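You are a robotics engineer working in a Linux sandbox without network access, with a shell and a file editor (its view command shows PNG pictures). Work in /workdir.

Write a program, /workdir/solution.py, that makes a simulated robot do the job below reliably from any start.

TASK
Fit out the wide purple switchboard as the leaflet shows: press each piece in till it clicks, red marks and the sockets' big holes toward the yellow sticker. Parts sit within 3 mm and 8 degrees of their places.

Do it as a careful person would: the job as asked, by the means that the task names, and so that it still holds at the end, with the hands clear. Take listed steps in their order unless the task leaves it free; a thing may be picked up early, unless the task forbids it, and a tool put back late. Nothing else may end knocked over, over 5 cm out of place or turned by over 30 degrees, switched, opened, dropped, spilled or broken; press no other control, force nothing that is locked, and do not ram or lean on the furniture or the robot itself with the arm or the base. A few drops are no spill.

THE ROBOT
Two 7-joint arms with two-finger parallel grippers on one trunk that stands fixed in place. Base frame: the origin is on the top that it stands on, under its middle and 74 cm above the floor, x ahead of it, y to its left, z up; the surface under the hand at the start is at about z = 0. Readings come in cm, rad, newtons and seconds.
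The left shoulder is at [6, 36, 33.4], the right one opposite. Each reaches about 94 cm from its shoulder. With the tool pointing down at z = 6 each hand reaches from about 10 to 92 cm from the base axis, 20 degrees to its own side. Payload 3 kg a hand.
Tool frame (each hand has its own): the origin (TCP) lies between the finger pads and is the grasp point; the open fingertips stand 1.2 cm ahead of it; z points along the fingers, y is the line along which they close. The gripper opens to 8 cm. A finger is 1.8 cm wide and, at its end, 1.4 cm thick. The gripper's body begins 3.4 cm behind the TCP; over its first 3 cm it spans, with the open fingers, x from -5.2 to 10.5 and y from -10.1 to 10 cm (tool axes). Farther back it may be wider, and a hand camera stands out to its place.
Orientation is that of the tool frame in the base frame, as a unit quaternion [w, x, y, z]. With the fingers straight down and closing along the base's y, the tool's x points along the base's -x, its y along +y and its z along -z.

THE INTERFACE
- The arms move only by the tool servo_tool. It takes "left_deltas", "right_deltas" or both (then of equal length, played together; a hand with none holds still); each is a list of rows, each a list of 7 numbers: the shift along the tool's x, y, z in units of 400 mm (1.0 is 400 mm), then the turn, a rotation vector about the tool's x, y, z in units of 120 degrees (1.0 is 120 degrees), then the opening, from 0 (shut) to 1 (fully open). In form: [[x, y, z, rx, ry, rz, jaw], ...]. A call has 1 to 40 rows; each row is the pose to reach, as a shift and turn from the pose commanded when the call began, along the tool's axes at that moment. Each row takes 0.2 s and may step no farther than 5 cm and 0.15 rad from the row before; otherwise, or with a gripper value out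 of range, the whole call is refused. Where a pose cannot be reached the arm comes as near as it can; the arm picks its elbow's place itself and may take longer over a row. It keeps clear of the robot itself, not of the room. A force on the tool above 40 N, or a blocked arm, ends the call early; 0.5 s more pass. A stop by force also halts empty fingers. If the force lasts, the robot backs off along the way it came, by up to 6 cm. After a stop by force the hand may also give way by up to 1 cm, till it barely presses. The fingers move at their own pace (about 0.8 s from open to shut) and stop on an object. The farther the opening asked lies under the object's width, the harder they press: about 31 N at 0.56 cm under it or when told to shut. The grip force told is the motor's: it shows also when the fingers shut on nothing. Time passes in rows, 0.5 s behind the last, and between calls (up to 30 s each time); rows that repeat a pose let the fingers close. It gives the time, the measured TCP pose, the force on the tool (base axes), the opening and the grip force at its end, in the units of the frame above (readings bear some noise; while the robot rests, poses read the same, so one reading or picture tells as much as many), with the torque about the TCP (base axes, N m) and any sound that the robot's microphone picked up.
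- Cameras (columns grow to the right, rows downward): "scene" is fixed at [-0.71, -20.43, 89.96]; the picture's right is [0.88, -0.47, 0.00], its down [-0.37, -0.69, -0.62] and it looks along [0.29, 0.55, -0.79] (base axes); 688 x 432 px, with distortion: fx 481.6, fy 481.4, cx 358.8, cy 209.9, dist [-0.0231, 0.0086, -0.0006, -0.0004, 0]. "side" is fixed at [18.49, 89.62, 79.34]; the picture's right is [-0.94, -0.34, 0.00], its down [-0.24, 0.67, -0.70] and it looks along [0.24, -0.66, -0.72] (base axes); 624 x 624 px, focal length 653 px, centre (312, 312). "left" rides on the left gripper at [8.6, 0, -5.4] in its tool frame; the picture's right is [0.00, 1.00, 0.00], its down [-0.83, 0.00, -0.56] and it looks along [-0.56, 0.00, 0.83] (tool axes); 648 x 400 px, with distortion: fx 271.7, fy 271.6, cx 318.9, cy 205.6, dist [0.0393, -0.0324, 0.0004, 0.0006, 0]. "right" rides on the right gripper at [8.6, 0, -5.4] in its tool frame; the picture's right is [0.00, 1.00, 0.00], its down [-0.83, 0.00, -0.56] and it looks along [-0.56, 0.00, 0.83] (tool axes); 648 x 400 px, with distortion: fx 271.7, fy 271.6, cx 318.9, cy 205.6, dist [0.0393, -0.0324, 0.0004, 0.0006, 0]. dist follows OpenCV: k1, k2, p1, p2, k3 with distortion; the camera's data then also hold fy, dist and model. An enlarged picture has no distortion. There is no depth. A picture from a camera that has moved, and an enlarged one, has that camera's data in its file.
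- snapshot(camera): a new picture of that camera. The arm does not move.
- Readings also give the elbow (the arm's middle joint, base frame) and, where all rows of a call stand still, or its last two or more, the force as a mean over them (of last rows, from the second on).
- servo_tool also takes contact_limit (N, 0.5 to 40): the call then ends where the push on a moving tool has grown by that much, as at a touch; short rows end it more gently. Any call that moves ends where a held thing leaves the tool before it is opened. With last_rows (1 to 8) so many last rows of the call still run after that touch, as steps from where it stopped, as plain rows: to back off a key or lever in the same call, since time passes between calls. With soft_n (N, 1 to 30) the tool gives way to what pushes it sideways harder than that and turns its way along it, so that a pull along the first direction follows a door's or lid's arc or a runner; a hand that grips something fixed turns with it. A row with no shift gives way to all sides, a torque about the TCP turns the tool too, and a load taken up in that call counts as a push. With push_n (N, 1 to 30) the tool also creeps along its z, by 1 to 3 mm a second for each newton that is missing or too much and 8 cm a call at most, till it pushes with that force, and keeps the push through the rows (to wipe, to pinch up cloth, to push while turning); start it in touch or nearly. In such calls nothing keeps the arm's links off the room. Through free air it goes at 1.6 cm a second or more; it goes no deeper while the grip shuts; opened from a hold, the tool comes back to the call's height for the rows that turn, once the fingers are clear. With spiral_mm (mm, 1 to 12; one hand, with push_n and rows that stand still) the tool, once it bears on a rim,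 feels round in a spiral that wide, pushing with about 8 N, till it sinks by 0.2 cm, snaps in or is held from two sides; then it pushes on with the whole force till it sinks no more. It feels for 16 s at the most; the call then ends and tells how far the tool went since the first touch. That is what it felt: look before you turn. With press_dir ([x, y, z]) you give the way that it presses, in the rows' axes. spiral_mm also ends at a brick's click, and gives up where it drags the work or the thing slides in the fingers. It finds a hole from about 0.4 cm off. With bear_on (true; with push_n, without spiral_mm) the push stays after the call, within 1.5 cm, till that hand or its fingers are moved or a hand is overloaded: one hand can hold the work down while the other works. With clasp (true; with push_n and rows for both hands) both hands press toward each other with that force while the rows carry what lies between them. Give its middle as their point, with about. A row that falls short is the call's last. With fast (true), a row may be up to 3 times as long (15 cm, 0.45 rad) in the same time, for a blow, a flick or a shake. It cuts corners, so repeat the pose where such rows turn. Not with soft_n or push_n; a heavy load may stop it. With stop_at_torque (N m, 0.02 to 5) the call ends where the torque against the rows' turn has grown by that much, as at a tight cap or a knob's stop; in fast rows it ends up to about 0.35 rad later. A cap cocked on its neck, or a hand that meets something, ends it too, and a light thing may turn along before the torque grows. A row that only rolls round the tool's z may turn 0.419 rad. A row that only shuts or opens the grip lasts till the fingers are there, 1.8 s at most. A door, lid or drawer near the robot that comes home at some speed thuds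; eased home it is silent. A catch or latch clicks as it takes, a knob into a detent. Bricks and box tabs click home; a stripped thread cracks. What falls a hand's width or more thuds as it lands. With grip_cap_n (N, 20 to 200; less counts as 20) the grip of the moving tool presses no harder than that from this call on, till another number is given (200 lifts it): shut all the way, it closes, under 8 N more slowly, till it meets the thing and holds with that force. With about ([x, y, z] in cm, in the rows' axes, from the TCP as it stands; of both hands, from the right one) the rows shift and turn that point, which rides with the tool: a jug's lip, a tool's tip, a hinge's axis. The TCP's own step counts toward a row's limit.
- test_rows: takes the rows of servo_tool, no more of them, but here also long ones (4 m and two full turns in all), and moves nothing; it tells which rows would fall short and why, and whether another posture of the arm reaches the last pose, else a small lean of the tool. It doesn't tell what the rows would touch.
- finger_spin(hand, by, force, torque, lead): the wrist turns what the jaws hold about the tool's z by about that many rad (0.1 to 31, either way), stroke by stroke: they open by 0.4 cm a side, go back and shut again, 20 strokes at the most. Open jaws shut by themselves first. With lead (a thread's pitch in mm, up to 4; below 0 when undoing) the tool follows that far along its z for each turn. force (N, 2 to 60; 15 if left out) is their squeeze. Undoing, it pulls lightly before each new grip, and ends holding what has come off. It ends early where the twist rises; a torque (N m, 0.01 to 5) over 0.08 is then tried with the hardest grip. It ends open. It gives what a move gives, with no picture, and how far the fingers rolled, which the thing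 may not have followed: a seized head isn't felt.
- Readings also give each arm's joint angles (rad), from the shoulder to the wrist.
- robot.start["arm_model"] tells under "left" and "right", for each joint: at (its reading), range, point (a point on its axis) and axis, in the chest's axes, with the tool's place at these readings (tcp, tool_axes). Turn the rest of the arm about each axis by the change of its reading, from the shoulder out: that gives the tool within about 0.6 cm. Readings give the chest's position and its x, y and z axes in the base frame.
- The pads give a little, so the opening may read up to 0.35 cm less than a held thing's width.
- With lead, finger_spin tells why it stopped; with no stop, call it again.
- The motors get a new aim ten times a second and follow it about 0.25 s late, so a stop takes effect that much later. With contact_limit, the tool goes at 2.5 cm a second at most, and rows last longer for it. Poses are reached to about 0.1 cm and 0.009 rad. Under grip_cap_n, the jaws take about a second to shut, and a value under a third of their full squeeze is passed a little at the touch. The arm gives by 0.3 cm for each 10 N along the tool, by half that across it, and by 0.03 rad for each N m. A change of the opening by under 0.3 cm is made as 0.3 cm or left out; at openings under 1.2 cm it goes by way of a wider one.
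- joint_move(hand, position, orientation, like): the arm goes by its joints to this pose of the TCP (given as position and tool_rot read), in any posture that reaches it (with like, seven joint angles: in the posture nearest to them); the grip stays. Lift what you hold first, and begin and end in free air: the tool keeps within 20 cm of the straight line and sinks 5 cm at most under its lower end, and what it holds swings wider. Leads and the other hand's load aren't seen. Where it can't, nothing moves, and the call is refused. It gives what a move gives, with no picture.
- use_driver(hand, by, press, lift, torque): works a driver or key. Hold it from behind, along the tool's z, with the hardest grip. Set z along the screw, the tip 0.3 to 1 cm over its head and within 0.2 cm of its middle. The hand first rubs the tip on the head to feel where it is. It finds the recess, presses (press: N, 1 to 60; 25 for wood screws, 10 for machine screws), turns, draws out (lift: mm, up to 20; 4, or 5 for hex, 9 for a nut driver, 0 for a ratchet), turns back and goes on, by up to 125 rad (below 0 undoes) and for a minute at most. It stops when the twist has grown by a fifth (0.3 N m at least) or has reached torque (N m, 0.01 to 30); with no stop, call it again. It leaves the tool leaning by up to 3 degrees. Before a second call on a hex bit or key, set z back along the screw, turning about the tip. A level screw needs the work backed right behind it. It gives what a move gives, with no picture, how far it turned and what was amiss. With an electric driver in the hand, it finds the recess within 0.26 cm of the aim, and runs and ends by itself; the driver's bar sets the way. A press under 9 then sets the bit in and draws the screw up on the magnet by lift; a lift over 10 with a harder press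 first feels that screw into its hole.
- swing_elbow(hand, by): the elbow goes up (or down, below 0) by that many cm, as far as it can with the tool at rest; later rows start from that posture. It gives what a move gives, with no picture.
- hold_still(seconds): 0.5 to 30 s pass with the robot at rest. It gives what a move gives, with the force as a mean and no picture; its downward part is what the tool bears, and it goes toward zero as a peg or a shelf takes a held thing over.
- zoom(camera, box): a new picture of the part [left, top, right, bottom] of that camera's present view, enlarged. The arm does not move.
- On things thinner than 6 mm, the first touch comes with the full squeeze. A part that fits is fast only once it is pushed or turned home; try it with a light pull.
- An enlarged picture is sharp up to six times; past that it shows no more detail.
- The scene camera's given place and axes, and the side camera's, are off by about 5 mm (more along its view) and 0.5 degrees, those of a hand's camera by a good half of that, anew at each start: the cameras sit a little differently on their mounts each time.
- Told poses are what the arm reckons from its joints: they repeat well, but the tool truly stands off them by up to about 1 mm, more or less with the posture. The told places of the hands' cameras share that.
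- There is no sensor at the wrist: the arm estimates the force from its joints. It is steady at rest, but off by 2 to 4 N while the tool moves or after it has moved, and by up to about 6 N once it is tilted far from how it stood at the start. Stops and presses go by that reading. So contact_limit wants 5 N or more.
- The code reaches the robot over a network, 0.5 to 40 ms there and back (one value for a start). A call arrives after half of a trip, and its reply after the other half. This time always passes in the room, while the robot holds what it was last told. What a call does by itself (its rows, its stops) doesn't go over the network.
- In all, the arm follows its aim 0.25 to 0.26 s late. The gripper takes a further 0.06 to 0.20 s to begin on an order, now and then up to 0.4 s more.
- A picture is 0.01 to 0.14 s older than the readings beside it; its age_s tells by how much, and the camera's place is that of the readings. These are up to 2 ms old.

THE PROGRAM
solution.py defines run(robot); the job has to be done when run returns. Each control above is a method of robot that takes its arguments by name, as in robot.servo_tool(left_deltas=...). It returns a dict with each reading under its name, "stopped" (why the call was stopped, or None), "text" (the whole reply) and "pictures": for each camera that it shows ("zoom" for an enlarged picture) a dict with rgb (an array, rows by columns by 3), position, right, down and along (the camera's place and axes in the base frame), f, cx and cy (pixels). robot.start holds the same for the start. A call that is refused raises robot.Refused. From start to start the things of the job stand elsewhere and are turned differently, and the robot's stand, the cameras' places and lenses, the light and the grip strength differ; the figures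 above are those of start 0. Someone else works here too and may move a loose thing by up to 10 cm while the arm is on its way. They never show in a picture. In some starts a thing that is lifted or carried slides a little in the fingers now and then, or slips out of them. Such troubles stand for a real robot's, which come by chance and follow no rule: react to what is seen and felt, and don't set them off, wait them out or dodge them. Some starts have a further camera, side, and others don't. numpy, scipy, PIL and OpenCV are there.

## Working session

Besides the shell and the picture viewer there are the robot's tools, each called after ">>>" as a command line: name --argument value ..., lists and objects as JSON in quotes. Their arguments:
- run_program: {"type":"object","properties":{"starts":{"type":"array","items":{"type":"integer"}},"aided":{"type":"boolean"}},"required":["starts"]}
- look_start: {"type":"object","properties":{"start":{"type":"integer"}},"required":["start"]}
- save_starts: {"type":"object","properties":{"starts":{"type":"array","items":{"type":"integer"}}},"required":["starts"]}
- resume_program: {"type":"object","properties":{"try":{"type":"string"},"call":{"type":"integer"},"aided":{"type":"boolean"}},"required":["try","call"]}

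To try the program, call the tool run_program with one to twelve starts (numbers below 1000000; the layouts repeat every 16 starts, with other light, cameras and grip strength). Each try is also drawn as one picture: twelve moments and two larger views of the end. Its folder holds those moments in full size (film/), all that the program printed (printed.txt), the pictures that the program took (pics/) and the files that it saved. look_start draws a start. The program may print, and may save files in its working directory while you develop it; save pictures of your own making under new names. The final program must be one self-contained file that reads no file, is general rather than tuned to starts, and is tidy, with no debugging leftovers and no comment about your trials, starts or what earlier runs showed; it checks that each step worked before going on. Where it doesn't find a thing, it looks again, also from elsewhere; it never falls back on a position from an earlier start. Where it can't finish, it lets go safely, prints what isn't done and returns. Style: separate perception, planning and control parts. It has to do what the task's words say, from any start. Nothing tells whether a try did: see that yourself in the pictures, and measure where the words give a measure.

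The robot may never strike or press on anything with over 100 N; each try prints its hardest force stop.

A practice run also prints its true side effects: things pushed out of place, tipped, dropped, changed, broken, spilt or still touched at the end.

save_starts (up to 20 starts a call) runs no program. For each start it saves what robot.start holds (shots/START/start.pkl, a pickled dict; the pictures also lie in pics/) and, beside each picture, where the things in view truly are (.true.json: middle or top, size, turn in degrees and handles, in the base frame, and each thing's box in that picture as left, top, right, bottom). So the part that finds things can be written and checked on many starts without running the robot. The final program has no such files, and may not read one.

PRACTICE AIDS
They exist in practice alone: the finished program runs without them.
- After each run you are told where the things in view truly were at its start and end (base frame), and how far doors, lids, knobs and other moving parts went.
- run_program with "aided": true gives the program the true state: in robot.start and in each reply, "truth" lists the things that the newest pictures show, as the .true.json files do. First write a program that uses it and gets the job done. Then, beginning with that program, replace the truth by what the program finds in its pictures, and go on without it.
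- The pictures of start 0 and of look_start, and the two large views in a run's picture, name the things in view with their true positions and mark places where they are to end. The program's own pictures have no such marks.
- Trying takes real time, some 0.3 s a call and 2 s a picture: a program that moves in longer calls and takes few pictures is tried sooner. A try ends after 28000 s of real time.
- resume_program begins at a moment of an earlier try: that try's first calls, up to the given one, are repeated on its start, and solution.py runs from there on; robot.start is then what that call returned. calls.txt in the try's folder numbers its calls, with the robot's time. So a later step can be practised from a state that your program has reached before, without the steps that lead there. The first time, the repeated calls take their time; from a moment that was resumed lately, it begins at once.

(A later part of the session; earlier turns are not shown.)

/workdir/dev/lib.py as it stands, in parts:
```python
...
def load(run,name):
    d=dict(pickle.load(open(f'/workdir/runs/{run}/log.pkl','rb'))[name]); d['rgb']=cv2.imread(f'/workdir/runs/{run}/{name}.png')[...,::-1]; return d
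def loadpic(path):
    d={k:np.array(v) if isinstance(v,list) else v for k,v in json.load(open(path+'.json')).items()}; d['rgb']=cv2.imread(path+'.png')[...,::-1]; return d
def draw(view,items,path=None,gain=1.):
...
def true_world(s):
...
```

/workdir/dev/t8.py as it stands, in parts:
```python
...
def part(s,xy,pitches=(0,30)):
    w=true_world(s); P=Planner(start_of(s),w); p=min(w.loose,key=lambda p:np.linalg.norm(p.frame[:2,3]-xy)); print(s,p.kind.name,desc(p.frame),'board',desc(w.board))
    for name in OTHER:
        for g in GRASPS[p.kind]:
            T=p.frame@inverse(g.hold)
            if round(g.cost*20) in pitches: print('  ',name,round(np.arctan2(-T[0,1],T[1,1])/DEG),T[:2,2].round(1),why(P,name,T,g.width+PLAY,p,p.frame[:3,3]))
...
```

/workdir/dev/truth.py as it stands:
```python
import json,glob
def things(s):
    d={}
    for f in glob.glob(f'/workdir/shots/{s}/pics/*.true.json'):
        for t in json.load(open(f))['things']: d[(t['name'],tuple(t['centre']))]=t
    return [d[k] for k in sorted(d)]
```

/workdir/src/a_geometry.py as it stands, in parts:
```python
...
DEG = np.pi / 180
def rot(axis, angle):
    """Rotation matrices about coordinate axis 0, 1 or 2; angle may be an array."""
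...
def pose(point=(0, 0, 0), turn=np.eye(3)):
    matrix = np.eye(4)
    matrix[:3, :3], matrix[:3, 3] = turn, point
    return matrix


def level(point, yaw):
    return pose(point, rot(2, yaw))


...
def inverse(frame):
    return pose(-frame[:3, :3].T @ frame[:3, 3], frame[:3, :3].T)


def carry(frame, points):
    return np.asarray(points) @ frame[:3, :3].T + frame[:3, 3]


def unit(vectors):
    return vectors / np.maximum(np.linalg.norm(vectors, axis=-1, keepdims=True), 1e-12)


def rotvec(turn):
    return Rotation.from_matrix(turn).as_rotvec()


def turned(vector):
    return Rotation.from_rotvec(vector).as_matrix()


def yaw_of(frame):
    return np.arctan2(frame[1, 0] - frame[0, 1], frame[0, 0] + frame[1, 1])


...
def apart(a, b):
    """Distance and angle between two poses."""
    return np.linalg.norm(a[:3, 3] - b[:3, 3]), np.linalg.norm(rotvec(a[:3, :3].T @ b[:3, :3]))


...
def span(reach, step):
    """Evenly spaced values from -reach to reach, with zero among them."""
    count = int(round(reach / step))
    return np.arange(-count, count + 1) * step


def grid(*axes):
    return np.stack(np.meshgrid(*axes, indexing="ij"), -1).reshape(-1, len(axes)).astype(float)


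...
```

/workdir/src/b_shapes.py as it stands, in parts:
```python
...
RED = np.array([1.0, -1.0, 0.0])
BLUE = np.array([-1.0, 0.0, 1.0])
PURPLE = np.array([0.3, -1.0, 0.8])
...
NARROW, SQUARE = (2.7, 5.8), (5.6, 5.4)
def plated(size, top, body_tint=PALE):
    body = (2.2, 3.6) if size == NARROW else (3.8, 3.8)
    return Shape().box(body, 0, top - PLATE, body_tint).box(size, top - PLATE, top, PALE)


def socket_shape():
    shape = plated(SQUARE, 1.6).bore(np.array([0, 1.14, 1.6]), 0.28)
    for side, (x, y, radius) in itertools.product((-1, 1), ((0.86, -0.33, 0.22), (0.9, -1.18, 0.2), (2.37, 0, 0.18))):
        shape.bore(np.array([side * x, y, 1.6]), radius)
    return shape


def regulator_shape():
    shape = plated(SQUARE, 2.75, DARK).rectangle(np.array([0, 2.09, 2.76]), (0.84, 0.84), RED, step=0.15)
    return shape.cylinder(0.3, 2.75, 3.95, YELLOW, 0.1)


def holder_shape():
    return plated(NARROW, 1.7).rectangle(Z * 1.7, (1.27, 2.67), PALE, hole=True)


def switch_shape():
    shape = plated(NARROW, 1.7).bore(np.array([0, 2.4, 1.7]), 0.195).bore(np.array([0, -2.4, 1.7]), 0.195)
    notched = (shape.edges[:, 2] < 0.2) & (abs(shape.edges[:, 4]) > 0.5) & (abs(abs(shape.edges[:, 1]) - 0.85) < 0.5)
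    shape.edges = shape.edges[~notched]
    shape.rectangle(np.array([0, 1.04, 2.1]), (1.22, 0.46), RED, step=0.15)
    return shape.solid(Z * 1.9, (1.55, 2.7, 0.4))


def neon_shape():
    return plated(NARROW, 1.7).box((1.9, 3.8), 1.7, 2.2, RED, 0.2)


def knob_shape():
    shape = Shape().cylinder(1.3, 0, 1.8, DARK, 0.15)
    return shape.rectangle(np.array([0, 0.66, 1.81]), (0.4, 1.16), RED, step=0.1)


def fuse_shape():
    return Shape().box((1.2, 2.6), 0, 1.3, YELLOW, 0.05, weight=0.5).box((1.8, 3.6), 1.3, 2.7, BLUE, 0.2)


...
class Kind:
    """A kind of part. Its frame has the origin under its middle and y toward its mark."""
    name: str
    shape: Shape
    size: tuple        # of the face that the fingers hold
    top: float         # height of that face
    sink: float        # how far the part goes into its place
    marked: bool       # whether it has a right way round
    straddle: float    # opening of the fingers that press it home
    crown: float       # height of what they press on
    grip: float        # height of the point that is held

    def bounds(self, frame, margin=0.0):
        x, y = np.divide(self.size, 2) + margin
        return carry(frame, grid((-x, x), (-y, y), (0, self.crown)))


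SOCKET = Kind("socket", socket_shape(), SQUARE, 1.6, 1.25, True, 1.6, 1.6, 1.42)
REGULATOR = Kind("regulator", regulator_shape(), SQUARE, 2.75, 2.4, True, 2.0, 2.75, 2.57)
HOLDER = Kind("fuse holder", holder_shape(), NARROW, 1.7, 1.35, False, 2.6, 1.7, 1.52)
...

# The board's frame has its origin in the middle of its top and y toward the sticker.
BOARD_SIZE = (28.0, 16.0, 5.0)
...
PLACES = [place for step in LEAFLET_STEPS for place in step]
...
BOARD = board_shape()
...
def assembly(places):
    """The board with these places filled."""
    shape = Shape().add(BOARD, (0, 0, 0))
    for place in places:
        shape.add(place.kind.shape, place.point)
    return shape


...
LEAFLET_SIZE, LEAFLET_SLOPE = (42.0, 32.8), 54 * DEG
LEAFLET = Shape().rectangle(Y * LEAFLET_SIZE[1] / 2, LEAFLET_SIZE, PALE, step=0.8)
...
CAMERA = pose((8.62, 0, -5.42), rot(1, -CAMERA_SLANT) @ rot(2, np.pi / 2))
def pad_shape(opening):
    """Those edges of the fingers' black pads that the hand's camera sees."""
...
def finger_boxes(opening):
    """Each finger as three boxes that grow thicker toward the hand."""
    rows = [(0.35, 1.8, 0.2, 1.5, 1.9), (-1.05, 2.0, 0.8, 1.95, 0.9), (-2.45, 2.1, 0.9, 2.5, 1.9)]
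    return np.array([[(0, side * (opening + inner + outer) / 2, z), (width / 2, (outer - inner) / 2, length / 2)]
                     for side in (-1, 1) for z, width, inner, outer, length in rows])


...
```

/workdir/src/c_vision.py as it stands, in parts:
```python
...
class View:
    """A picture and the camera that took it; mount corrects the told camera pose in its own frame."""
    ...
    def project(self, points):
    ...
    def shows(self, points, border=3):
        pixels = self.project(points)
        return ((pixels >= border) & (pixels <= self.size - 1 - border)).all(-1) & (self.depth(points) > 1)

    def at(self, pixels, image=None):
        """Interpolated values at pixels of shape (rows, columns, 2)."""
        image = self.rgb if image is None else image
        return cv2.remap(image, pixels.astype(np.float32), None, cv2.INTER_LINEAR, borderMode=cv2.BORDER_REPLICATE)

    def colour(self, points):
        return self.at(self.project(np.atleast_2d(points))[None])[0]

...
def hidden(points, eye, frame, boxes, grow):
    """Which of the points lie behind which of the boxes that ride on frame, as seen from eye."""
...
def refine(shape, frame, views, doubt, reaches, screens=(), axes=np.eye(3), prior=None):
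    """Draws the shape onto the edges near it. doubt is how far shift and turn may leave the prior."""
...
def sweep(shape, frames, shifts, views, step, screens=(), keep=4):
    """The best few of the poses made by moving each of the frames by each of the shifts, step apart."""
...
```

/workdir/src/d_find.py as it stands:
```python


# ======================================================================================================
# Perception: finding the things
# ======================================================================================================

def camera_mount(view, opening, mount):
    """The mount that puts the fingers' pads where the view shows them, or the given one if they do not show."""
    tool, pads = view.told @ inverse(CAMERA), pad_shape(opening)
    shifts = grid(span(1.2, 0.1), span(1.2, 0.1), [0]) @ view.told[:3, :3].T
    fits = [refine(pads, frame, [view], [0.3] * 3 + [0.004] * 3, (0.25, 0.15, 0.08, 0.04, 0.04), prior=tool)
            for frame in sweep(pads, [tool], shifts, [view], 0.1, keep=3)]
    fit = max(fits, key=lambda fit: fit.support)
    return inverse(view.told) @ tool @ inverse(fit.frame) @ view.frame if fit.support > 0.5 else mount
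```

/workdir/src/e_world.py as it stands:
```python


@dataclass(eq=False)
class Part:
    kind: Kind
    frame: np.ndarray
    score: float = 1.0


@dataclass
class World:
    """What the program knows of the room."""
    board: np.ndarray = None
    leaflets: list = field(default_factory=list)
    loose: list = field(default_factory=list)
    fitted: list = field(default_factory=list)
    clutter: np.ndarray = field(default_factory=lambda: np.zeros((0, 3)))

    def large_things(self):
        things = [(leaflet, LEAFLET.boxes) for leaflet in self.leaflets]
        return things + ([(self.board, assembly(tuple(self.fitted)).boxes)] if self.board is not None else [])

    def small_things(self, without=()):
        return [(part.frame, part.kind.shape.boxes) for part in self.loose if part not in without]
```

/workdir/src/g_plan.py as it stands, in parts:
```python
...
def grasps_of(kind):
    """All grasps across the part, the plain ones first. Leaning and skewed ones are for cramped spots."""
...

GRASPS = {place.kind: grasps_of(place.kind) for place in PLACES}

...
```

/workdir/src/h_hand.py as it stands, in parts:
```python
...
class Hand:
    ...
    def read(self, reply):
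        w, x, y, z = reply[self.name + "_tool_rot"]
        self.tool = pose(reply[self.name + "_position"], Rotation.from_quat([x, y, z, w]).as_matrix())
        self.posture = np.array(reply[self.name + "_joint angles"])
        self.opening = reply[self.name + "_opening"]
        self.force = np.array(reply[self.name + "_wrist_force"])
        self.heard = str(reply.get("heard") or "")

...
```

View /tmp/m.png

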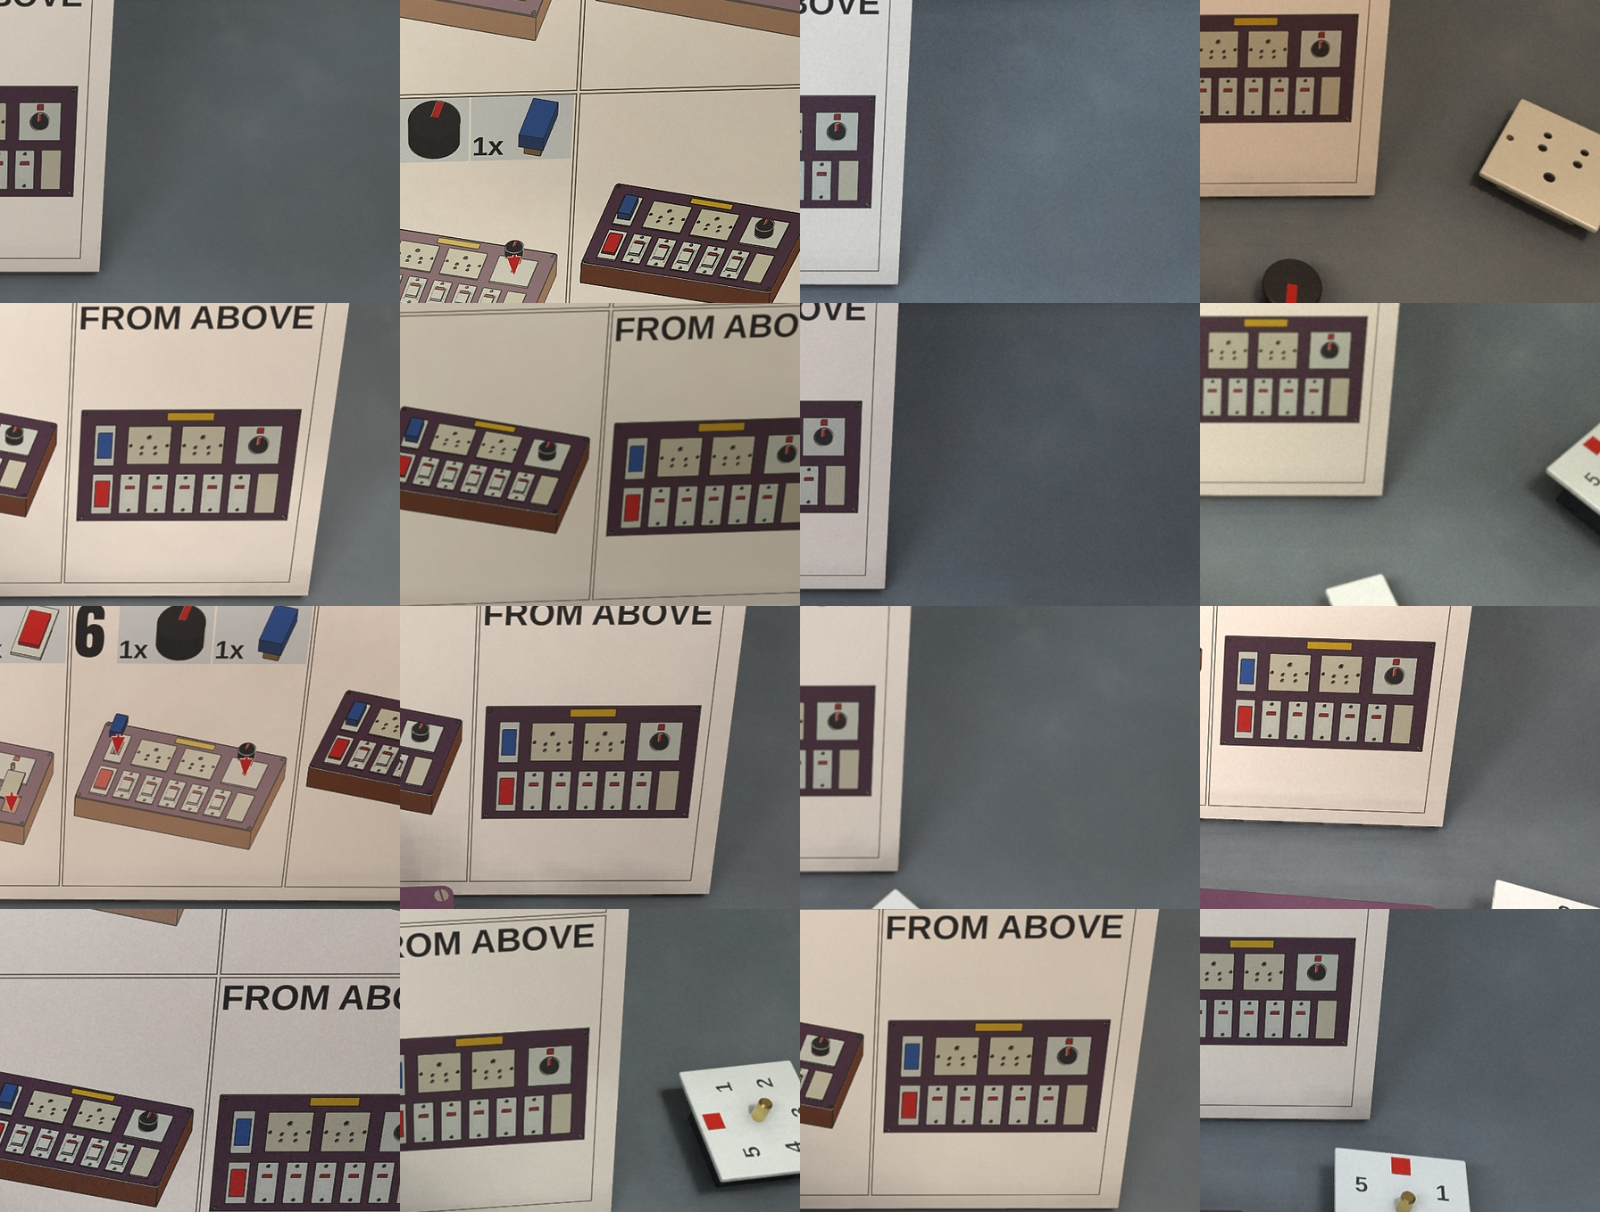

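```bash
cd /workdir; python3 - <<'E'
p='src/b_shapes.py'; s=open(p).read()
s=s.replace('''    grip: float        # height of the point that is held

''','''    grip: float        # height of the point that is held
    spots: dict        # points on its top, by their colour, that tell its kind and which way it lies

    def turns(self):
        """The turns under which its outline stays the same but its marks do not."""
        count = (12 if self is KNOB else 4 if self.size == SQUARE else 2) if self.marked else 1
        return [level((0, 0, 0), 2 * np.pi * i / count) for i in range(count)]

''')
a=s.index('SOCKET = Kind('); b=s.index("# The board's frame")
s=s[:a]+'''SOCKET = Kind("socket", socket_shape(), SQUARE, 1.6, 1.25, True, 1.6, 1.6, 1.42, {
    "dark": grid([0], [1.14], [1.6]).tolist() + grid((-0.88, 0.88), (-0.33, -1.18), [1.6]).tolist(),
    "pale": grid((-1.7, 1.7), (-1.9, 1.9), [1.6]).tolist() + grid([0], (-1.14, 0, 2.09), [1.6]).tolist()})
REGULATOR = Kind("regulator", regulator_shape(), SQUARE, 2.75, 2.4, True, 2.0, 2.75, 2.57, {
    "red": [(0, 2.09, 2.76)], "pale": grid((-2.2, 2.2), (-2.1, 2.1), [2.75])})
PLATE_ENDS = grid((-0.75, 0.75), (-2.45, 2.45), [1.7]).tolist()
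HOLDER = Kind("fuse holder", holder_shape(), NARROW, 1.7, 1.35, False, 2.6, 1.7, 1.52, {
    "dark": grid([0], (-0.5, 0, 0.5), [1.7]), "pale": PLATE_ENDS})
SWITCH = Kind("switch", switch_shape(), NARROW, 1.7, 1.35, True, 3.4, 1.7, 1.52, {
    "red": grid((-0.3, 0.3), [1.04], [2.1]), "pale": PLATE_ENDS + grid([0], (-0.9, 0), [2.1]).tolist()})
BLANK = Kind("blank", plated(NARROW, 1.7), NARROW, 1.7, 1.35, False, 1.6, 1.7, 1.52, {
    "pale": PLATE_ENDS + grid([0], (-2.4, -1.4, -1, -0.6, 0, 0.6, 1, 1.4, 2.4), [1.7]).tolist()})
NEON = Kind("neon indicator", neon_shape(), NARROW, 1.7, 1.35, False, 0, 2.2, 1.52, {
    "red": grid([0], (-1.1, 0, 1.1), [2.2]), "pale": grid((-0.75, 0.75), (-2.6, 2.6), [1.7])})
KNOB = Kind("knob", knob_shape(), (2.6, 2.6), 1.8, 1.1, True, 0, 1.8, 1.35, {
    "red": grid([0], (0.45, 0.9), [1.81]), "grey": grid((-0.7, 0.7), (-0.4, 0.5), [1.8]).tolist() + [(0, -0.7, 1.8)]})
FUSE = Kind("fuse", fuse_shape(), (1.8, 3.6), 2.7, 1.3, False, 0, 2.7, 2.25, {
    "blue": grid((-0.4, 0.4), (-1.2, 0, 1.2), [2.7])})
KINDS = (SOCKET, REGULATOR, HOLDER, SWITCH, BLANK, NEON, KNOB, FUSE)

'''+s[b:]
open(p,'w').write(s)
p='src/g_plan.py'; s=open(p).read()
s=s.replace("{place.kind: grasps_of(place.kind) for place in PLACES}","{kind: grasps_of(kind) for kind in KINDS}")
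open(p,'w').write(s)
E
mv src/e_world.py src/c_world.py; mv src/c_vision.py src/d_edges.py; mv src/d_find.py src/e_find.py
cat >> src/e_find.py <<'E'


def ramp(value, zero, one):
    return np.clip((value - zero) / (one - zero), 0, 1)


def hue(rgb, tint):
    """How much of the tint the colours have, whatever their brightness."""
    return rgb @ (tint - tint.mean()).astype(np.float32) / (rgb.mean(-1) + 10)


def visible(points, view, screens):
    seen = view.shows(points)
    for frame, boxes in screens:
        seen &= ~hidden(points, view.eye, frame, boxes, 0.1).any(1)
    return seen


def likeness(kind, frame, views, screens=()):
    """0 to 1: how well the worst of the kind's spots has its colour. Each colour has to show somewhere."""
    found = {}
    for name, spots in kind.spots.items():
        points = carry(frame, spots)
        found[name] = np.concatenate([view.colour(points)[visible(points, view, screens)] for view in views])
        if not len(found[name]):
            return 0.0
    white = np.median(found["pale"], axis=0) + 1 if "pale" in found else np.full(3, 150.0)
    worst = 1.0
    for name, rgb in found.items():
        rgb = 150 * rgb / white
        red, blue, light = hue(rgb, RED), hue(rgb, BLUE), rgb.mean(1) / 150
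        scores = {"red": ramp(red, 0.05, 0.4), "blue": ramp(blue, 0.2, 0.6), "dark": ramp(light, 0.95, 0.6),
                  "grey": ramp(abs(red), 0.5, 0.25), "pale": np.minimum(ramp(light, 0.35, 0.75), ramp(red, 0.3, 0.1))}
        worst = min(worst, scores[name].min())
    return float(worst)


LYING = (1, 1, 0.001, 0.001, 0.001, 0.3)    # the doubt in the pose of a thing that stands on a known level


def recognise(kinds, frame, views, screens=(), doubt=LYING):
    """The likeliest part whose outline is near the frame, with its kind and turn told by its colours."""
    reaches = (0.4, 0.25, 0.15, 0.1)
    frame = refine(kinds[0].shape, frame, views, doubt, reaches, screens).frame
    options = [(kind, frame @ turn) for kind in kinds for turn in kind.turns()]
    kind, frame = max(options, key=lambda option: likeness(*option, views, screens))
    fit = refine(kind.shape, frame, views, doubt, reaches[1:], screens)
    return Part(kind, fit.frame, fit.support * likeness(kind, fit.frame, views, screens) * (fit.seen > 15))


def lookalikes(kind):
    """The kinds with the same outline; the plainest comes first."""
    return sorted((other for other in KINDS if (other.size, other.top) == (kind.size, kind.top)),
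                  key=lambda other: len(other.shape.edges))


def part_near(kind, frame, views, reach, swing, screens=()):
    """The part that lies within reach and swing of where one of this kind is expected."""
    step = max(reach / 10, 0.15)
    frames = [frame @ level((0, 0, 0), yaw) for yaw in span(swing, 10 * DEG)]
    starts = sweep(kind.shape, frames, grid(span(reach, step), span(reach, step), [0]), views, step, screens, keep=3)
    return max((recognise(lookalikes(kind), start, views, screens) for start in starts), key=lambda part: part.score)


def board_near(frame, fitted, views, reach, swing, screens=()):
    """The fit of the board within reach and swing of the frame."""
    shape, step = assembly(tuple(fitted)), max(reach / 12, 0.2)
    frames = [frame @ level((0, 0, 0), yaw) for yaw in span(swing, 2 * DEG)]
    starts = sweep(shape, frames, grid(span(reach, step), span(reach, step), [0]), views, step, screens, keep=2)
    doubt = (2, 2, 0.3, 0.004, 0.004, 0.1)
    return max((refine(shape, start, views, doubt, (0.6, 0.4, 0.2, 0.1, 0.06), screens) for start in starts),
               key=lambda fit: fit.seen)


class Overhead:
    """The views from one point, laid flat onto a level plane."""
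    CORNER, EXTENT = np.array([-8.0, -45.0]), np.array([80, 125])

    def __init__(self, views, height, cell):
        self.eye, self.cell = views[0].eye, cell
        xs, ys = (low + np.arange(0, extent, cell) for low, extent in zip(self.CORNER, self.EXTENT))
        self.points = grid(xs, ys, [height]).reshape(len(xs), len(ys), 3)
        self.rgb = np.zeros(self.points.shape, np.float32)
        for view in views:
            smooth = cv2.GaussianBlur(view.rgb, (0, 0), 0.4 * cell * view.focal[0] / (self.eye[2] - height))
            inside = view.shows(self.points, 0)
            self.rgb[inside] = view.at(view.project(self.points), smooth)[inside]

    def under(self, point, top, level_height):
        """Where a thing stands on that level if its top, this high over it, shows at the point."""
        return self.eye + (point - self.eye) * (level_height + top - self.eye[2]) / (point[2] - self.eye[2]) - Z * top

    def peaks(self, score, least, spacing):
        reach = 2 * int(spacing / self.cell) + 1
        found = np.argwhere((score >= cv2.dilate(score, np.ones((reach, reach)))) & (score > least))
        return sorted(map(tuple, found), key=lambda index: -score[index])

    def blobs(self, tint, radius, least):
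        """Points that have more of the tint than their surroundings."""
        near, far = (cv2.GaussianBlur(hue(self.rgb, tint), (0, 0), r / self.cell) for r in (radius, 5 * radius))
        return [self.points[index] for index in self.peaks(near - far, least, 2)]

    def rectangles(self, signal, size, least):
        """Middles and yaws of the rectangles of this size in which the signal is higher than round them."""
        side = int(np.hypot(*signal.shape))
        middle = np.array(signal.shape[::-1]) / 2
        smooth = cv2.GaussianBlur(signal, (0, 0), 1)
        best, yaws = np.zeros_like(signal), np.zeros_like(signal)
        for yaw in range(0, 90, 5):
            warp = cv2.getRotationMatrix2D(middle, -yaw, 1)
            warp[:, 2] += side / 2 - middle
            image = cv2.warpAffine(smooth, warp, (side, side))
            slopes = [cv2.Sobel(image, cv2.CV_32F, *order, scale=1 / 8) for order in ((0, 1), (1, 0))]
            steep = cv2.magnitude(*slopes)
            rises = [slope * slope * slope / (steep * steep * (steep + 0.04) + 1e-9) for slope in slopes]
            for quarter in (0, 1):
                rows, columns = np.roll(size, quarter) / self.cell
                lines = cv2.blur(rises[0], (int(0.4 * columns) * 2 + 1, 1)), cv2.blur(rises[1], (1, int(0.4 * rows) * 2 + 1))
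                sides = [sign * np.roll(lines[axis], sign * round(length / 2), axis)
                         for axis, length in enumerate((rows, columns)) for sign in (1, -1)]
                score = sum(sides) / 6 + functools.reduce(np.minimum, sides) / 3
                score = cv2.warpAffine(score, warp, signal.shape[::-1], flags=cv2.WARP_INVERSE_MAP | cv2.INTER_LINEAR)
                yaws[score > best] = (yaw + 90 * quarter) * DEG
                best = np.maximum(best, score)
        return [(self.points[index], yaws[index]) for index in self.peaks(best, least, min(size) / 2)]


def find_board(views, fitted, screens):
    plan = Overhead(views, BOARD_SIZE[2], 0.5)
    fits = [board_near(level(point, yaw + half_turn), fitted, views, 1.5, 4 * DEG, screens)
            for point, yaw in plan.rectangles(hue(plan.rgb, PURPLE), BOARD_SIZE[:2], 0.2)[:2] for half_turn in (0, np.pi)]
    return max((fit for fit in fits if fit.support > 0.5), key=lambda fit: fit.seen, default=None)


def find_leaflets(views, screens):
    """The fits of the leaflets that stand along the far side of the top."""
    found, shifts = [], grid(span(12, 0.8), span(8, 0.8), [0])
    for y in range(-64, 100, 16):
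        frames = [level((50, y, 0), yaw - np.pi / 2) @ pose(turn=rot(0, LEAFLET_SLOPE)) for yaw in span(9 * DEG, 3 * DEG)]
        for frame in sweep(LEAFLET, frames, shifts, views, 0.8, screens, keep=1):
            found.append(refine(LEAFLET, frame, views, (3, 3, 0.01, 0.003, 0.003, 0.1), (1.5, 0.8, 0.4, 0.3), screens))
    return [fit for fit in found if fit.support > 0.5 and fit.seen > 30]


def find_parts(views, screens, height=0.0):
    """The parts that stand on the level of this height. screens are the known things that hide some of it."""
    plan = Overhead(views, height + 1.9, 0.14)
    parts = []

    def showing(point):
        shown = [view for view in views if view.shows(point + span(3, 3)[:, None] * (1, 1, 0), 0).any()]
        return shown if any(visible(point[None], view, screens)[0] for view in shown) else []

    light = np.log(plan.rgb[..., 1] + 20)
    for kinds in ((BLANK,), (SOCKET, REGULATOR)):
        for (point, yaw), kind in itertools.product(plan.rectangles(light, kinds[0].size, 0.3)[:40], kinds):
            if showing(point):
                frame = level(plan.under(point, kind.top, height), yaw)
                parts.append(recognise(lookalikes(kind), frame, showing(point), screens))
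    plates = [part.frame[:2, 3] for part in parts if part.score > SURE]
    for kind, points, swing in ((KNOB, plan.blobs(RED, 0.2, 0.12), np.pi), (FUSE, plan.blobs(BLUE, 0.6, 0.2), np.pi / 2)):
        points = [point for point in points if showing(point) and all(np.linalg.norm(point[:2] - plate) > 2.6 for plate in plates)]
        parts += [part_near(kind, pose(plan.under(point, kind.top, height)), showing(point), 1.2, swing, screens)
                  for point in points[:20]]
    return parts


SURE = 0.3
E
cat >> dev/lib.py <<'E'
def survey_views(run,k):
    log=pickle.load(open(f'{run}/log.pkl','rb')); vs=[]
    for i in range(4):
        d=log[f'v{k}_{i}']; T=d['told']
        vs.append(View(dict(rgb=cv2.imread(f'{run}/v{k}_{i}.png')[...,::-1],position=T[:3,3],right=T[:3,0],down=T[:3,1],along=T[:3,2],f=d['focal'][0],fy=d['focal'][1],cx=d['middle'][0]+.5,cy=d['middle'][1]+.5),d['mount']))
    return vs,[(d['tool'],finger_boxes(d['opening']))]
E
cat > dev/t13.py <<'E'
from lib import *
for s in map(int,sys.argv[1:]):
    run=glob.glob(f'/workdir/runs/01[23]_start{s}')[0]; w=true_world(s%16)
    for k in (0,1):
        vs,sc=survey_views(run,k); t0=time.time()
        b=find_board(vs,(),sc); t1=time.time()
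        L=find_leaflets(vs,sc); t2=time.time()
        print(s,k,'board',b and f'{(b.frame-w.board)[:3,3]} {(yaw_of(b.frame)-yaw_of(w.board))/DEG:.1f} {b.support:.2f} {b.seen:.0f}','leaf',[f'{(l.frame-w.leaflets[0])[:2,3]} {l.support:.2f} {l.seen:.0f}' for l in L])
        sc=sc+[(w.board,BOARD.boxes)]+[(l.frame,LEAFLET.boxes) for l in L]
        ps=find_parts(vs,sc); t3=time.time(); out=[]
        for p in w.loose:
            c=[q for q in ps if apart(q.frame,p.frame)[0]<1.5]; q=max(c,key=lambda q:q.score,default=None)
            if q is None: out.append(f'{p.kind.name[:2]}:none'); continue
            dy=(yaw_of(q.frame)-yaw_of(p.frame))/DEG; m=360 if p.kind.marked else 180; dy=(dy+m/2)%m-m/2
            out.append(f'{p.kind.name[:2]}:{q.score:.2f}'+('' if q.kind is p.kind and abs(dy)<6 else f'WRONG({q.kind.name[:2]},{dy:.0f})')+(f'd{apart(q.frame,p.frame)[0]:.1f}' if apart(q.frame,p.frame)[0]>.55 else ''))
        print('    ',*out,'FP',[(q.kind.name[:6],np.round(q.frame[:2,3]).tolist(),round(float(q.score),2)) for q in ps if q.score>.1 and all(apart(q.frame,p.frame)[0]>1.5 for p in w.loose)],f't {t1-t0:.0f} {t2-t1:.0f} {t3-t2:.0f}')
E
cd dev; export OMP_NUM_THREADS=1; python3 t13.py 16 17 >/tmp/a & python3 t13.py 18 19 > /tmp/b; wait; cat /tmp/a /tmp/b
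```

```text
16 0 board [ 0.063  0.042 -0.108] 0.0 0.92 270 leaf ['[  1.775 -64.411] 0.70 37', '[0.256 0.327] 0.65 40', '[0.256 0.328] 0.65 40']
     fu:0.32 bl:0.62 so:1.00 so:1.00 sw:0.90 sw:0.66 sw:0.75 sw:0.71 sw:0.76 re:0.86 fu:1.00 ne:0.80WRONG(fu,-0) kn:1.00 FP [('blank', [55.0, -23.0], 0.21), ('blank', [33.0, -42.0], 0.4), ('blank', [34.0, 51.0], 0.38), ('blank', [11.0, 11.0], 0.51), ('blank', [24.0, -43.0], 0.23), ('blank', [9.0, 11.0], 0.44), ('blank', [47.0, -42.0], 0.38), ('blank', [-5.0, -30.0], 0.11), ('blank', [-5.0, 29.0], 0.22), ('blank', [-7.0, 63.0], 0.28), ('blank', [53.0, 9.0], 0.58), ('blank', [40.0, -42.0], 0.5), ('blank', [47.0, 51.0], 0.28), ('blank', [25.0, 63.0], 0.14), ('regula', [24.0, -36.0], 0.16), ('knob', [24.0, -39.0], 0.24), ('knob', [21.0, -35.0], 0.22), ('fuse', [27.0, -15.0], 0.24)] t 1 2 16
16 1 board [-0.077 -0.006 -0.101] 0.1 0.98 349 leaf ['[ 0.098 -0.907] 0.92 43', '[0.089 7.857] 0.65 37']
     fu:0.90 bl:none so:0.92 so:0.83 sw:0.98 sw:1.00 sw:1.00 sw:0.92 sw:1.00 re:0.83 fu:0.80 ne:0.88WRONG(fu,-0) kn:0.98 FP [('blank', [11.0, 8.0], 0.51), ('blank', [9.0, 10.0], 0.52), ('blank', [53.0, 38.0], 0.6), ('blank', [-5.0, 43.0], 0.22), ('blank', [44.0, -18.0], 0.42), ('blank', [-5.0, -3.0], 0.15), ('blank', [2.0, 43.0], 0.48), ('blank', [39.0, -19.0], 0.37), ('knob', [47.0, 80.0], 0.22), ('knob', [50.0, 80.0], 0.12), ('fuse', [26.0, -15.0], 0.45)] t 1 2 10
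17 0 board [-0.083 -0.086 -0.093] 0.2 0.96 307 leaf ['[  3.583 -62.132] 1.00 42', '[  3.575 -55.732] 1.00 36', '[  3.577 -41.982] 0.62 40', '[  0.395 -16.9  ] 0.58 41', '[ 0.026 -0.508] 0.68 52', '[-0.024  1.713] 0.58 50']
     fu:0.50 bl:none so:1.00 so:0.98 sw:0.94 sw:0.99 sw:0.91 sw:0.71 sw:0.70 re:1.00 fu:1.00 ne:1.00 kn:1.00 FP [('blank', [38.0, -13.0], 0.46), ('blank', [41.0, -12.0], 0.54), ('blank', [40.0, -14.0], 0.55), ('blank', [47.0, -12.0], 0.67), ('blank', [47.0, -7.0], 0.76), ('blank', [18.0, 61.0], 0.37), ('blank', [5.0, -28.0], 0.15), ('fuse', [23.0, -30.0], 0.39), ('fuse', [21.0, -31.0], 0.4)] t 1 2 16
17 1 board [ 0.253 -0.274  0.12 ] 0.4 0.98 382 leaf ['[  0.851 -14.5  ] 0.69 33', '[ 0.488 -1.106] 0.66 43', '[-1.737 56.275] 0.53 65']
     fu:0.95 bl:0.83 so:0.69d0.6 so:0.69d0.7 sw:0.82 sw:0.77 sw:0.99 sw:1.00 sw:1.00 re:0.93d0.6 fu:none ne:0.73WRONG(bl,-0) kn:0.99 FP [('blank', [42.0, -13.0], 0.41), ('blank', [39.0, -14.0], 0.29), ('blank', [-5.0, -3.0], 0.44), ('blank', [-5.0, 42.0], 0.19), ('blank', [34.0, 72.0], 0.49), ('blank', [23.0, -13.0], 0.44), ('blank', [43.0, 77.0], 0.49), ('blank', [44.0, 69.0], 0.89), ('blank', [19.0, 8.0], 0.35), ('blank', [43.0, 69.0], 0.55), ('blank', [2.0, 43.0], 0.52), ('knob', [32.0, 70.0], 0.17), ('knob', [35.0, 70.0], 0.21), ('knob', [43.0, 66.0], 0.31), ('knob', [42.0, 72.0], 0.25), ('knob', [35.0, 75.0], 0.24), ('knob', [33.0, 79.0], 0.16)] t 1 2 10
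18 0 board [-0.651  1.199  1.285] -0.5 0.98 306 leaf ['[ 0.205 14.192] 0.76 39']
     fu:none bl:none so:0.05WRONG(bl,-91)d1.5 so:0.00WRONG(bl,-91) sw:none sw:none sw:none sw:none sw:none re:0.31WRONG(bl,-1)d0.9 fu:none ne:none kn:none FP [('fuse h', [13.0, 23.0], 0.83), ('switch', [16.0, 11.0], 0.55), ('switch', [48.0, 42.0], 0.78), ('switch', [21.0, 56.0], 0.67), ('switch', [16.0, 63.0], 0.65), ('switch', [44.0, 57.0], 0.1), ('blank', [43.0, 16.0], 0.18), ('switch', [43.0, 59.0], 0.54), ('blank', [43.0, 14.0], 0.55), ('blank', [23.0, -25.0], 0.32), ('blank', [20.0, 38.0], 0.61), ('blank', [23.0, -32.0], 0.3), ('blank', [31.0, 13.0], 0.69), ('blank', [34.0, 14.0], 0.47), ('blank', [68.0, -10.0], 0.21), ('blank', [68.0, 15.0], 0.11), ('blank', [54.0, -23.0], 0.42), ('blank', [36.0, -41.0], 0.48), ('blank', [-6.0, -29.0], 0.17), ('blank', [-5.0, 32.0], 0.11), ('blank', [54.0, -42.0], 0.39), ('blank', [32.0, 15.0], 0.47), ('blank', [45.0, -35.0], 0.11), ('blank', [54.0, -10.0], 0.46), ('blank', [21.0, 39.0], 0.54), ('socket', [33.0, 13.0], 0.87), ('socket', [21.0, 38.0], 0.68), ('regula', [44.0, 14.0], 0.77), ('regula', [23.0, -26.0], 0.2), ('regula', [58.0, -25.0], 0.18), ('knob', [58.0, -18.0], 0.14), ('knob', [59.0, -26.0], 0.36), ('knob', [20.0, 31.0], 1.0), ('knob', [30.0, -37.0], 0.12), ('knob', [29.0, 24.0], 0.16), ('knob', [67.0, -17.0], 0.34), ('fuse', [26.0, -4.0], 0.15), ('fuse', [24.0, 51.0], 0.73)] t 1 2 17
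18 1 board [-0.015  0.117  0.009] 0.2 0.90 333 leaf ['[0.24  0.613] 0.84 49', '[ 0.258 10.115] 0.61 46']
     fu:0.57 bl:none so:1.00 so:0.97 sw:0.69 sw:0.99 sw:0.99 sw:0.92 sw:0.85 re:0.99 fu:0.99 ne:0.68WRONG(fu,-0) kn:1.00 FP [('blank', [45.0, 11.0], 0.47), ('blank', [43.0, 11.0], 0.52), ('fuse h', [24.0, -22.0], 0.23), ('blank', [-5.0, 43.0], 0.27), ('blank', [35.0, 13.0], 0.6), ('blank', [-7.0, -8.0], 0.12), ('blank', [2.0, 43.0], 0.53), ('blank', [44.0, -7.0], 0.2), ('blank', [20.0, 54.0], 0.36), ('knob', [58.0, -15.0], 0.4), ('knob', [44.0, -3.0], 0.16), ('fuse', [28.0, -7.0], 0.47), ('fuse', [26.0, -4.0], 0.44)] t 1 2 15
19 0 board [-0.109  0.029 -0.144] -0.4 0.99 330 leaf ['[  1.61 -74.5 ] 1.00 35', '[  1.6   -64.787] 0.90 37']
     fu:0.46 bl:0.69 so:1.00 so:0.98 sw:0.80 sw:0.77 sw:0.92 sw:0.96 sw:0.92 re:1.00 fu:0.86 ne:0.88WRONG(bl,1) kn:0.98 FP [('blank', [34.0, -43.0], 0.1), ('blank', [40.0, -12.0], 0.48), ('fuse h', [59.0, 10.0], 0.64), ('blank', [52.0, -16.0], 0.53), ('blank', [21.0, 61.0], 0.43), ('blank', [67.0, -29.0], 0.51), ('blank', [39.0, -43.0], 0.39), ('blank', [53.0, -4.0], 0.32), ('blank', [24.0, -42.0], 0.26), ('blank', [28.0, -44.0], 0.24), ('blank', [31.0, 61.0], 0.58), ('regula', [54.0, 3.0], 0.36), ('knob', [57.0, 36.0], 0.36), ('knob', [58.0, 12.0], 0.37), ('knob', [57.0, 8.0], 0.29), ('knob', [29.0, 62.0], 0.2), ('knob', [59.0, 6.0], 0.21), ('fuse', [28.0, -25.0], 0.5)] t 1 2 15
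19 1 board [-0.024  0.219 -0.393] -0.1 0.94 306 leaf ['[0.034 0.189] 0.67 41']
     fu:0.60 bl:0.78 so:0.77d0.7 so:0.62d1.1 sw:0.91 sw:0.94 sw:0.94 sw:0.93 sw:0.82d0.7 re:0.83d0.8 fu:0.67 ne:0.00WRONG(so,90) kn:0.88d0.7 FP [('blank', [25.0, -10.0], 0.27), ('blank', [-5.0, 43.0], 0.25), ('blank', [41.0, -11.0], 0.46), ('blank', [54.0, -13.0], 0.38), ('blank', [38.0, 78.0], 0.47), ('blank', [26.0, -11.0], 0.51), ('blank', [40.0, -12.0], 0.41), ('blank', [49.0, 77.0], 0.33), ('blank', [53.0, 27.0], 0.61), ('blank', [1.0, 43.0], 0.54), ('knob', [40.0, 76.0], 0.17), ('knob', [46.0, 73.0], 0.19), ('knob', [52.0, 47.0], 0.16)] t 1 2 10
```

```bash
cd /workdir/dev; cat > t14.py <<'E'
from lib import *
from scipy.optimize import least_squares
for s in map(int,sys.argv[1:]):
    run=glob.glob(f'/workdir/runs/01[23]_start{s}')[0]; w=true_world(s%16)
    for k in (0,1):
        vs,sc=survey_views(run,k); M=inverse(vs[0].told)@vs[0].frame
        sc=sc+[(w.board,BOARD.boxes)]+[(l,LEAFLET.boxes) for l in w.leaflets]
        P=[];Q=[]
        for p in w.loose:
            c=carry(p.frame,Z*p.kind.top); v=[v for v in vs if visible(c[None],v,sc)[0]]
            if not v: continue
            q=part_near(p.kind,p.frame,v,4 if s==18 else 1.5,0,sc)
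            if q.score>.5: P.append(c); Q.append(unit(carry(inverse(vs[0].frame),carry(q.frame,Z*p.kind.top))))
        P=np.array(P);Q=np.array(Q)
        f=lambda x:((unit(carry(inverse(vs[0].told@pose(x[:3],turned(x[3:]))),P))-Q)*60).ravel()
        r=least_squares(f,np.zeros(6),loss='soft_l1',f_scale=.1)
        g=lambda x:f(np.r_[M[:3,3]+np.cross(np.array([0,4.1,9.3]),x-rotvec(M[:3,:3])),x])
        r2=least_squares(g,np.zeros(3),loss='soft_l1',f_scale=.1)
        print(s,k,len(P),'pads',M[:3,3].round(2),'free',r.x[:3].round(2),(r.x[3:]/DEG).round(2),np.std(r.fun).round(2),'tied',(r2.x/DEG).round(2),np.std(r2.fun).round(2))
E
export OMP_NUM_THREADS=1; python3 t14.py 16 17 18 19 20 21 22 23 >/tmp/a & python3 t14.py 24 25 26 27 28 29 30 31 > /tmp/b; wait; cat /tmp/a /tmp/b; ls ../runs/012_start18/pics | head -12
```

```text
16 0 12 pads [ 0.09 -0.26 -0.34] free [-0.1  -0.08 -0.24] [0.27 0.42 0.29] 0.03 tied [0.11 0.22 0.3 ] 0.03
16 1 13 pads [-0.03  0.19  0.1 ] free [0.   0.15 0.08] [-0.09  0.04  0.02] 0.03 tied [-0.06  0.07  0.02] 0.03
17 0 11 pads [ 0.19  0.1  -0.12] free [ 0.33  0.03 -0.22] [-0.22 -0.06  0.02] 0.02 tied [-0.16  0.12  0.03] 0.03
17 1 12 pads [-0.02 -0.02 -0.34] free [-0.06  0.08 -0.33] [0.35 0.41 0.21] 0.02 tied [0.28 0.42 0.2 ] 0.02
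18 0 11 pads [ 0.61 -0.77 -0.13] free [-0.24 -0.07  1.16] [-0.32 -0.21 -0.2 ] 0.66 tied [-1.25 -1.6  -0.09] 0.72
18 1 12 pads [-0.18  0.25  0.01] free [0.18 0.41 0.16] [ 0.16 -0.51  0.19] 0.05 tied [-0.02 -0.16  0.2 ] 0.06
19 0 12 pads [0.22 0.1  0.25] free [0.17 0.39 0.28] [0.18 0.18 0.09] 0.06 tied [-0.14  0.14  0.13] 0.06
19 1 13 pads [-0.14 -0.24 -0.17] free [-0.12 -0.31 -0.15] [-0.33 -0.43  0.45] 0.03 tied [-0.31 -0.5   0.45] 0.03
20 0 12 pads [ 0.39 -0.12 -0.  ] free [ 0.3 -0.2  0. ] [-0.21 -0.01  0.02] 0.02 tied [-0.16 -0.11  0.01] 0.03
20 1 13 pads [ 0.08  0.11 -0.52] free [ 0.1   0.16 -0.53] [-0.09 -0.23  0.29] 0.02 tied [-0.17 -0.26  0.27] 0.02
21 0 13 pads [ 0.08 -0.03 -0.41] free [ 0.11  0.21 -0.4 ] [0.31 0.22 0.1 ] 0.03 tied [0.06 0.27 0.12] 0.03
21 1 12 pads [-0.    0.29 -0.16] free [-0.05  0.35 -0.18] [ 0.16 -0.18  0.01] 0.02 tied [ 0.11 -0.27  0.01] 0.02
22 0 10 pads [-0.07 -0.05  0.28] free [-0.2   0.01  0.26] [ 0.31  0.22 -0.1 ] 0.02 tied [ 0.29  0.13 -0.11] 0.03
22 1 13 pads [-0.22 -0.01  0.18] free [-0.16  0.08  0.12] [ 0.18 -0.3  -0.11] 0.03 tied [ 0.1  -0.3  -0.11] 0.03
23 0 12 pads [-0.13  0.06  0.27] free [-0.11 -0.04  0.23] [-0.09 -0.15 -0.15] 0.03 tied [ 0.03 -0.12 -0.15] 0.03
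23 1 12 pads [-0.08 -0.01 -0.17] free [-0.03  0.08 -0.11] [ 0.19 -0.13  0.01] 0.02 tied [ 0.11 -0.07 -0.  ] 0.02
24 0 13 pads [-0.23 -0.19  0.38] free [-0.08 -0.38  0.32] [ 0.04 -0.25  0.46] 0.04 tied [ 0.29 -0.14  0.43] 0.05
24 1 13 pads [-0.02  0.04 -0.43] free [-0.09  0.07 -0.52] [-0.1   0.37 -0.13] 0.02 tied [-0.15  0.32 -0.14] 0.03
25 0 12 pads [ 0.14 -0.09 -0.22] free [ 0.09 -0.19 -0.76] [ 0.19 -0.48  0.14] 0.03 tied [ 0.41 -0.51  0.12] 0.13
25 1 12 pads [-0.06  0.15  0.02] free [ 0.11 -0.12  0.2 ] [-0.37 -0.32  0.05] 0.03 tied [-0.13 -0.12  0.1 ] 0.03
26 0 12 pads [ 0.19  0.12 -0.18] free [ 0.1   0.   -0.18] [-0.25  0.36  0.05] 0.03 tied [-0.15  0.33  0.04] 0.03
26 1 13 pads [-0.21  0.07  0.45] free [-0.14  0.05  0.58] [0.09 0.21 0.21] 0.02 tied [0.14 0.33 0.21] 0.03
27 0 13 pads [-0.19 -0.2  -0.64] free [-0.21 -0.35 -0.7 ] [-0.04  0.07  0.08] 0.02 tied [0.15 0.05 0.07] 0.03
27 1 12 pads [-0.44 -0.21 -0.03] free [-0.47 -0.06  0.03] [-0.13 -0.13 -0.06] 0.02 tied [-0.34 -0.17 -0.1 ] 0.02
28 0 12 pads [-0.44 -0.3   0.08] free [-0.07 -0.01  0.63] [ 0.16 -0.2   0.18] 0.03 tied [-0.31 -0.04  0.29] 0.14
28 1 12 pads [-0.35  0.04 -0.17] free [-0.33  0.24 -0.23] [ 0.67 -0.16  0.17] 0.02 tied [ 0.55 -0.19  0.16] 0.03
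29 0 12 pads [-0.08 -0.06 -0.13] free [-0.11 -0.05 -0.15] [-0.22  0.26  0.21] 0.02 tied [-0.26  0.27  0.21] 0.03
29 1 12 pads [-0.13  0.31 -0.47] free [-0.    0.72 -0.37] [ 0.16 -0.3   0.29] 0.04 tied [-0.32 -0.25  0.26] 0.05
30 0 12 pads [ 0.17 -0.03 -0.32] free [ 0.27 -0.03 -0.35] [-0.24 -0.04 -0.36] 0.02 tied [-0.28  0.07 -0.35] 0.02
30 1 13 pads [-0.06  0.12 -0.27] free [-0.02  0.2  -0.26] [-0.3   0.31 -0.03] 0.03 tied [-0.44  0.39 -0.05] 0.03
31 0 12 pads [ 0.23  0.07 -0.05] free [-0.22  0.14 -0.45] [ 0.39  0.11 -0.17] 0.03 tied [ 0.37 -0.21 -0.17] 0.13
31 1 13 pads [ 0.01 -0.14  0.03] free [ 0.1  -0.1   0.21] [-0.27 -0.1   0.15] 0.02 tied [-0.38  0.02  0.12] 0.03
000_left.json
000_left.png
000_right.json
000_right.png
000_scene.json
000_scene.png
000_side.json
000_side.png
002_zoom.json
002_zoom.png
004_zoom.json
004_zoom.png
```

```bash
cd /workdir/dev; cat > t15.py <<'E'
from lib import *
ims=[]
for s,n in ((18,'004'),(25,'004'),(28,'004'),(31,'004'),(29,'002'),(17,'004')):
    run=glob.glob(f'/workdir/runs/01[23]_start{s}')[0]; v=View(loadpic(f'{run}/pics/{n}_zoom'))
    tool=v.told@inverse(CAMERA); pads=pad_shape(8.0)
    shifts = grid(span(1.2, 0.1), span(1.2, 0.1), [0]) @ v.told[:3, :3].T
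    fits=[refine(pads, frame, [v], [0.3] * 3 + [0.004] * 3, (0.25, 0.15, 0.08, 0.04, 0.04), prior=tool) for frame in sweep(pads, [tool], shifts, [v], 0.1, keep=3)]
    print(s,[(round(f.support,2),(inverse(v.told)@tool@inverse(f.frame)@v.told)[:3,3].round(2)) for f in fits])
    ims.append(draw(v,[(pads,max(fits,key=lambda f:f.support).frame)],gain=1.5)[:398,:648])
cv2.imwrite('/tmp/m.png',np.vstack([np.hstack(ims[i:i+2]) for i in range(0,6,2)]))
E
python3 t15.py
```

```text
18 [(np.float64(0.57), array([ 0.6 , -0.76, -0.12])), (np.float64(0.44), array([-0.88, -0.72, -0.11]))]
25 [(np.float64(0.47), array([-0.33, -0.1 , -0.24])), (np.float64(0.6), array([ 0.14, -0.1 , -0.23]))]
28 [(np.float64(0.42), array([ 0.29, -0.38, -0.05])), (np.float64(0.56), array([-0.44, -0.3 ,  0.07])), (np.float64(0.53), array([-0.1 ,  0.36, -0.07]))]
31 [(np.float64(0.6), array([ 0.23,  0.07, -0.05])), (np.float64(0.5), array([-0.24,  0.06, -0.06]))]
29 [(np.float64(1.0), array([-0.14,  0.31, -0.45])), (np.float64(1.0), array([-0.14,  0.31, -0.45]))]
17 [(np.float64(1.0), array([ 0.19,  0.1 , -0.12])), (np.float64(1.0), array([ 0.19,  0.1 , -0.12])), (np.float64(1.0), array([ 0.19,  0.1 , -0.12]))]
```

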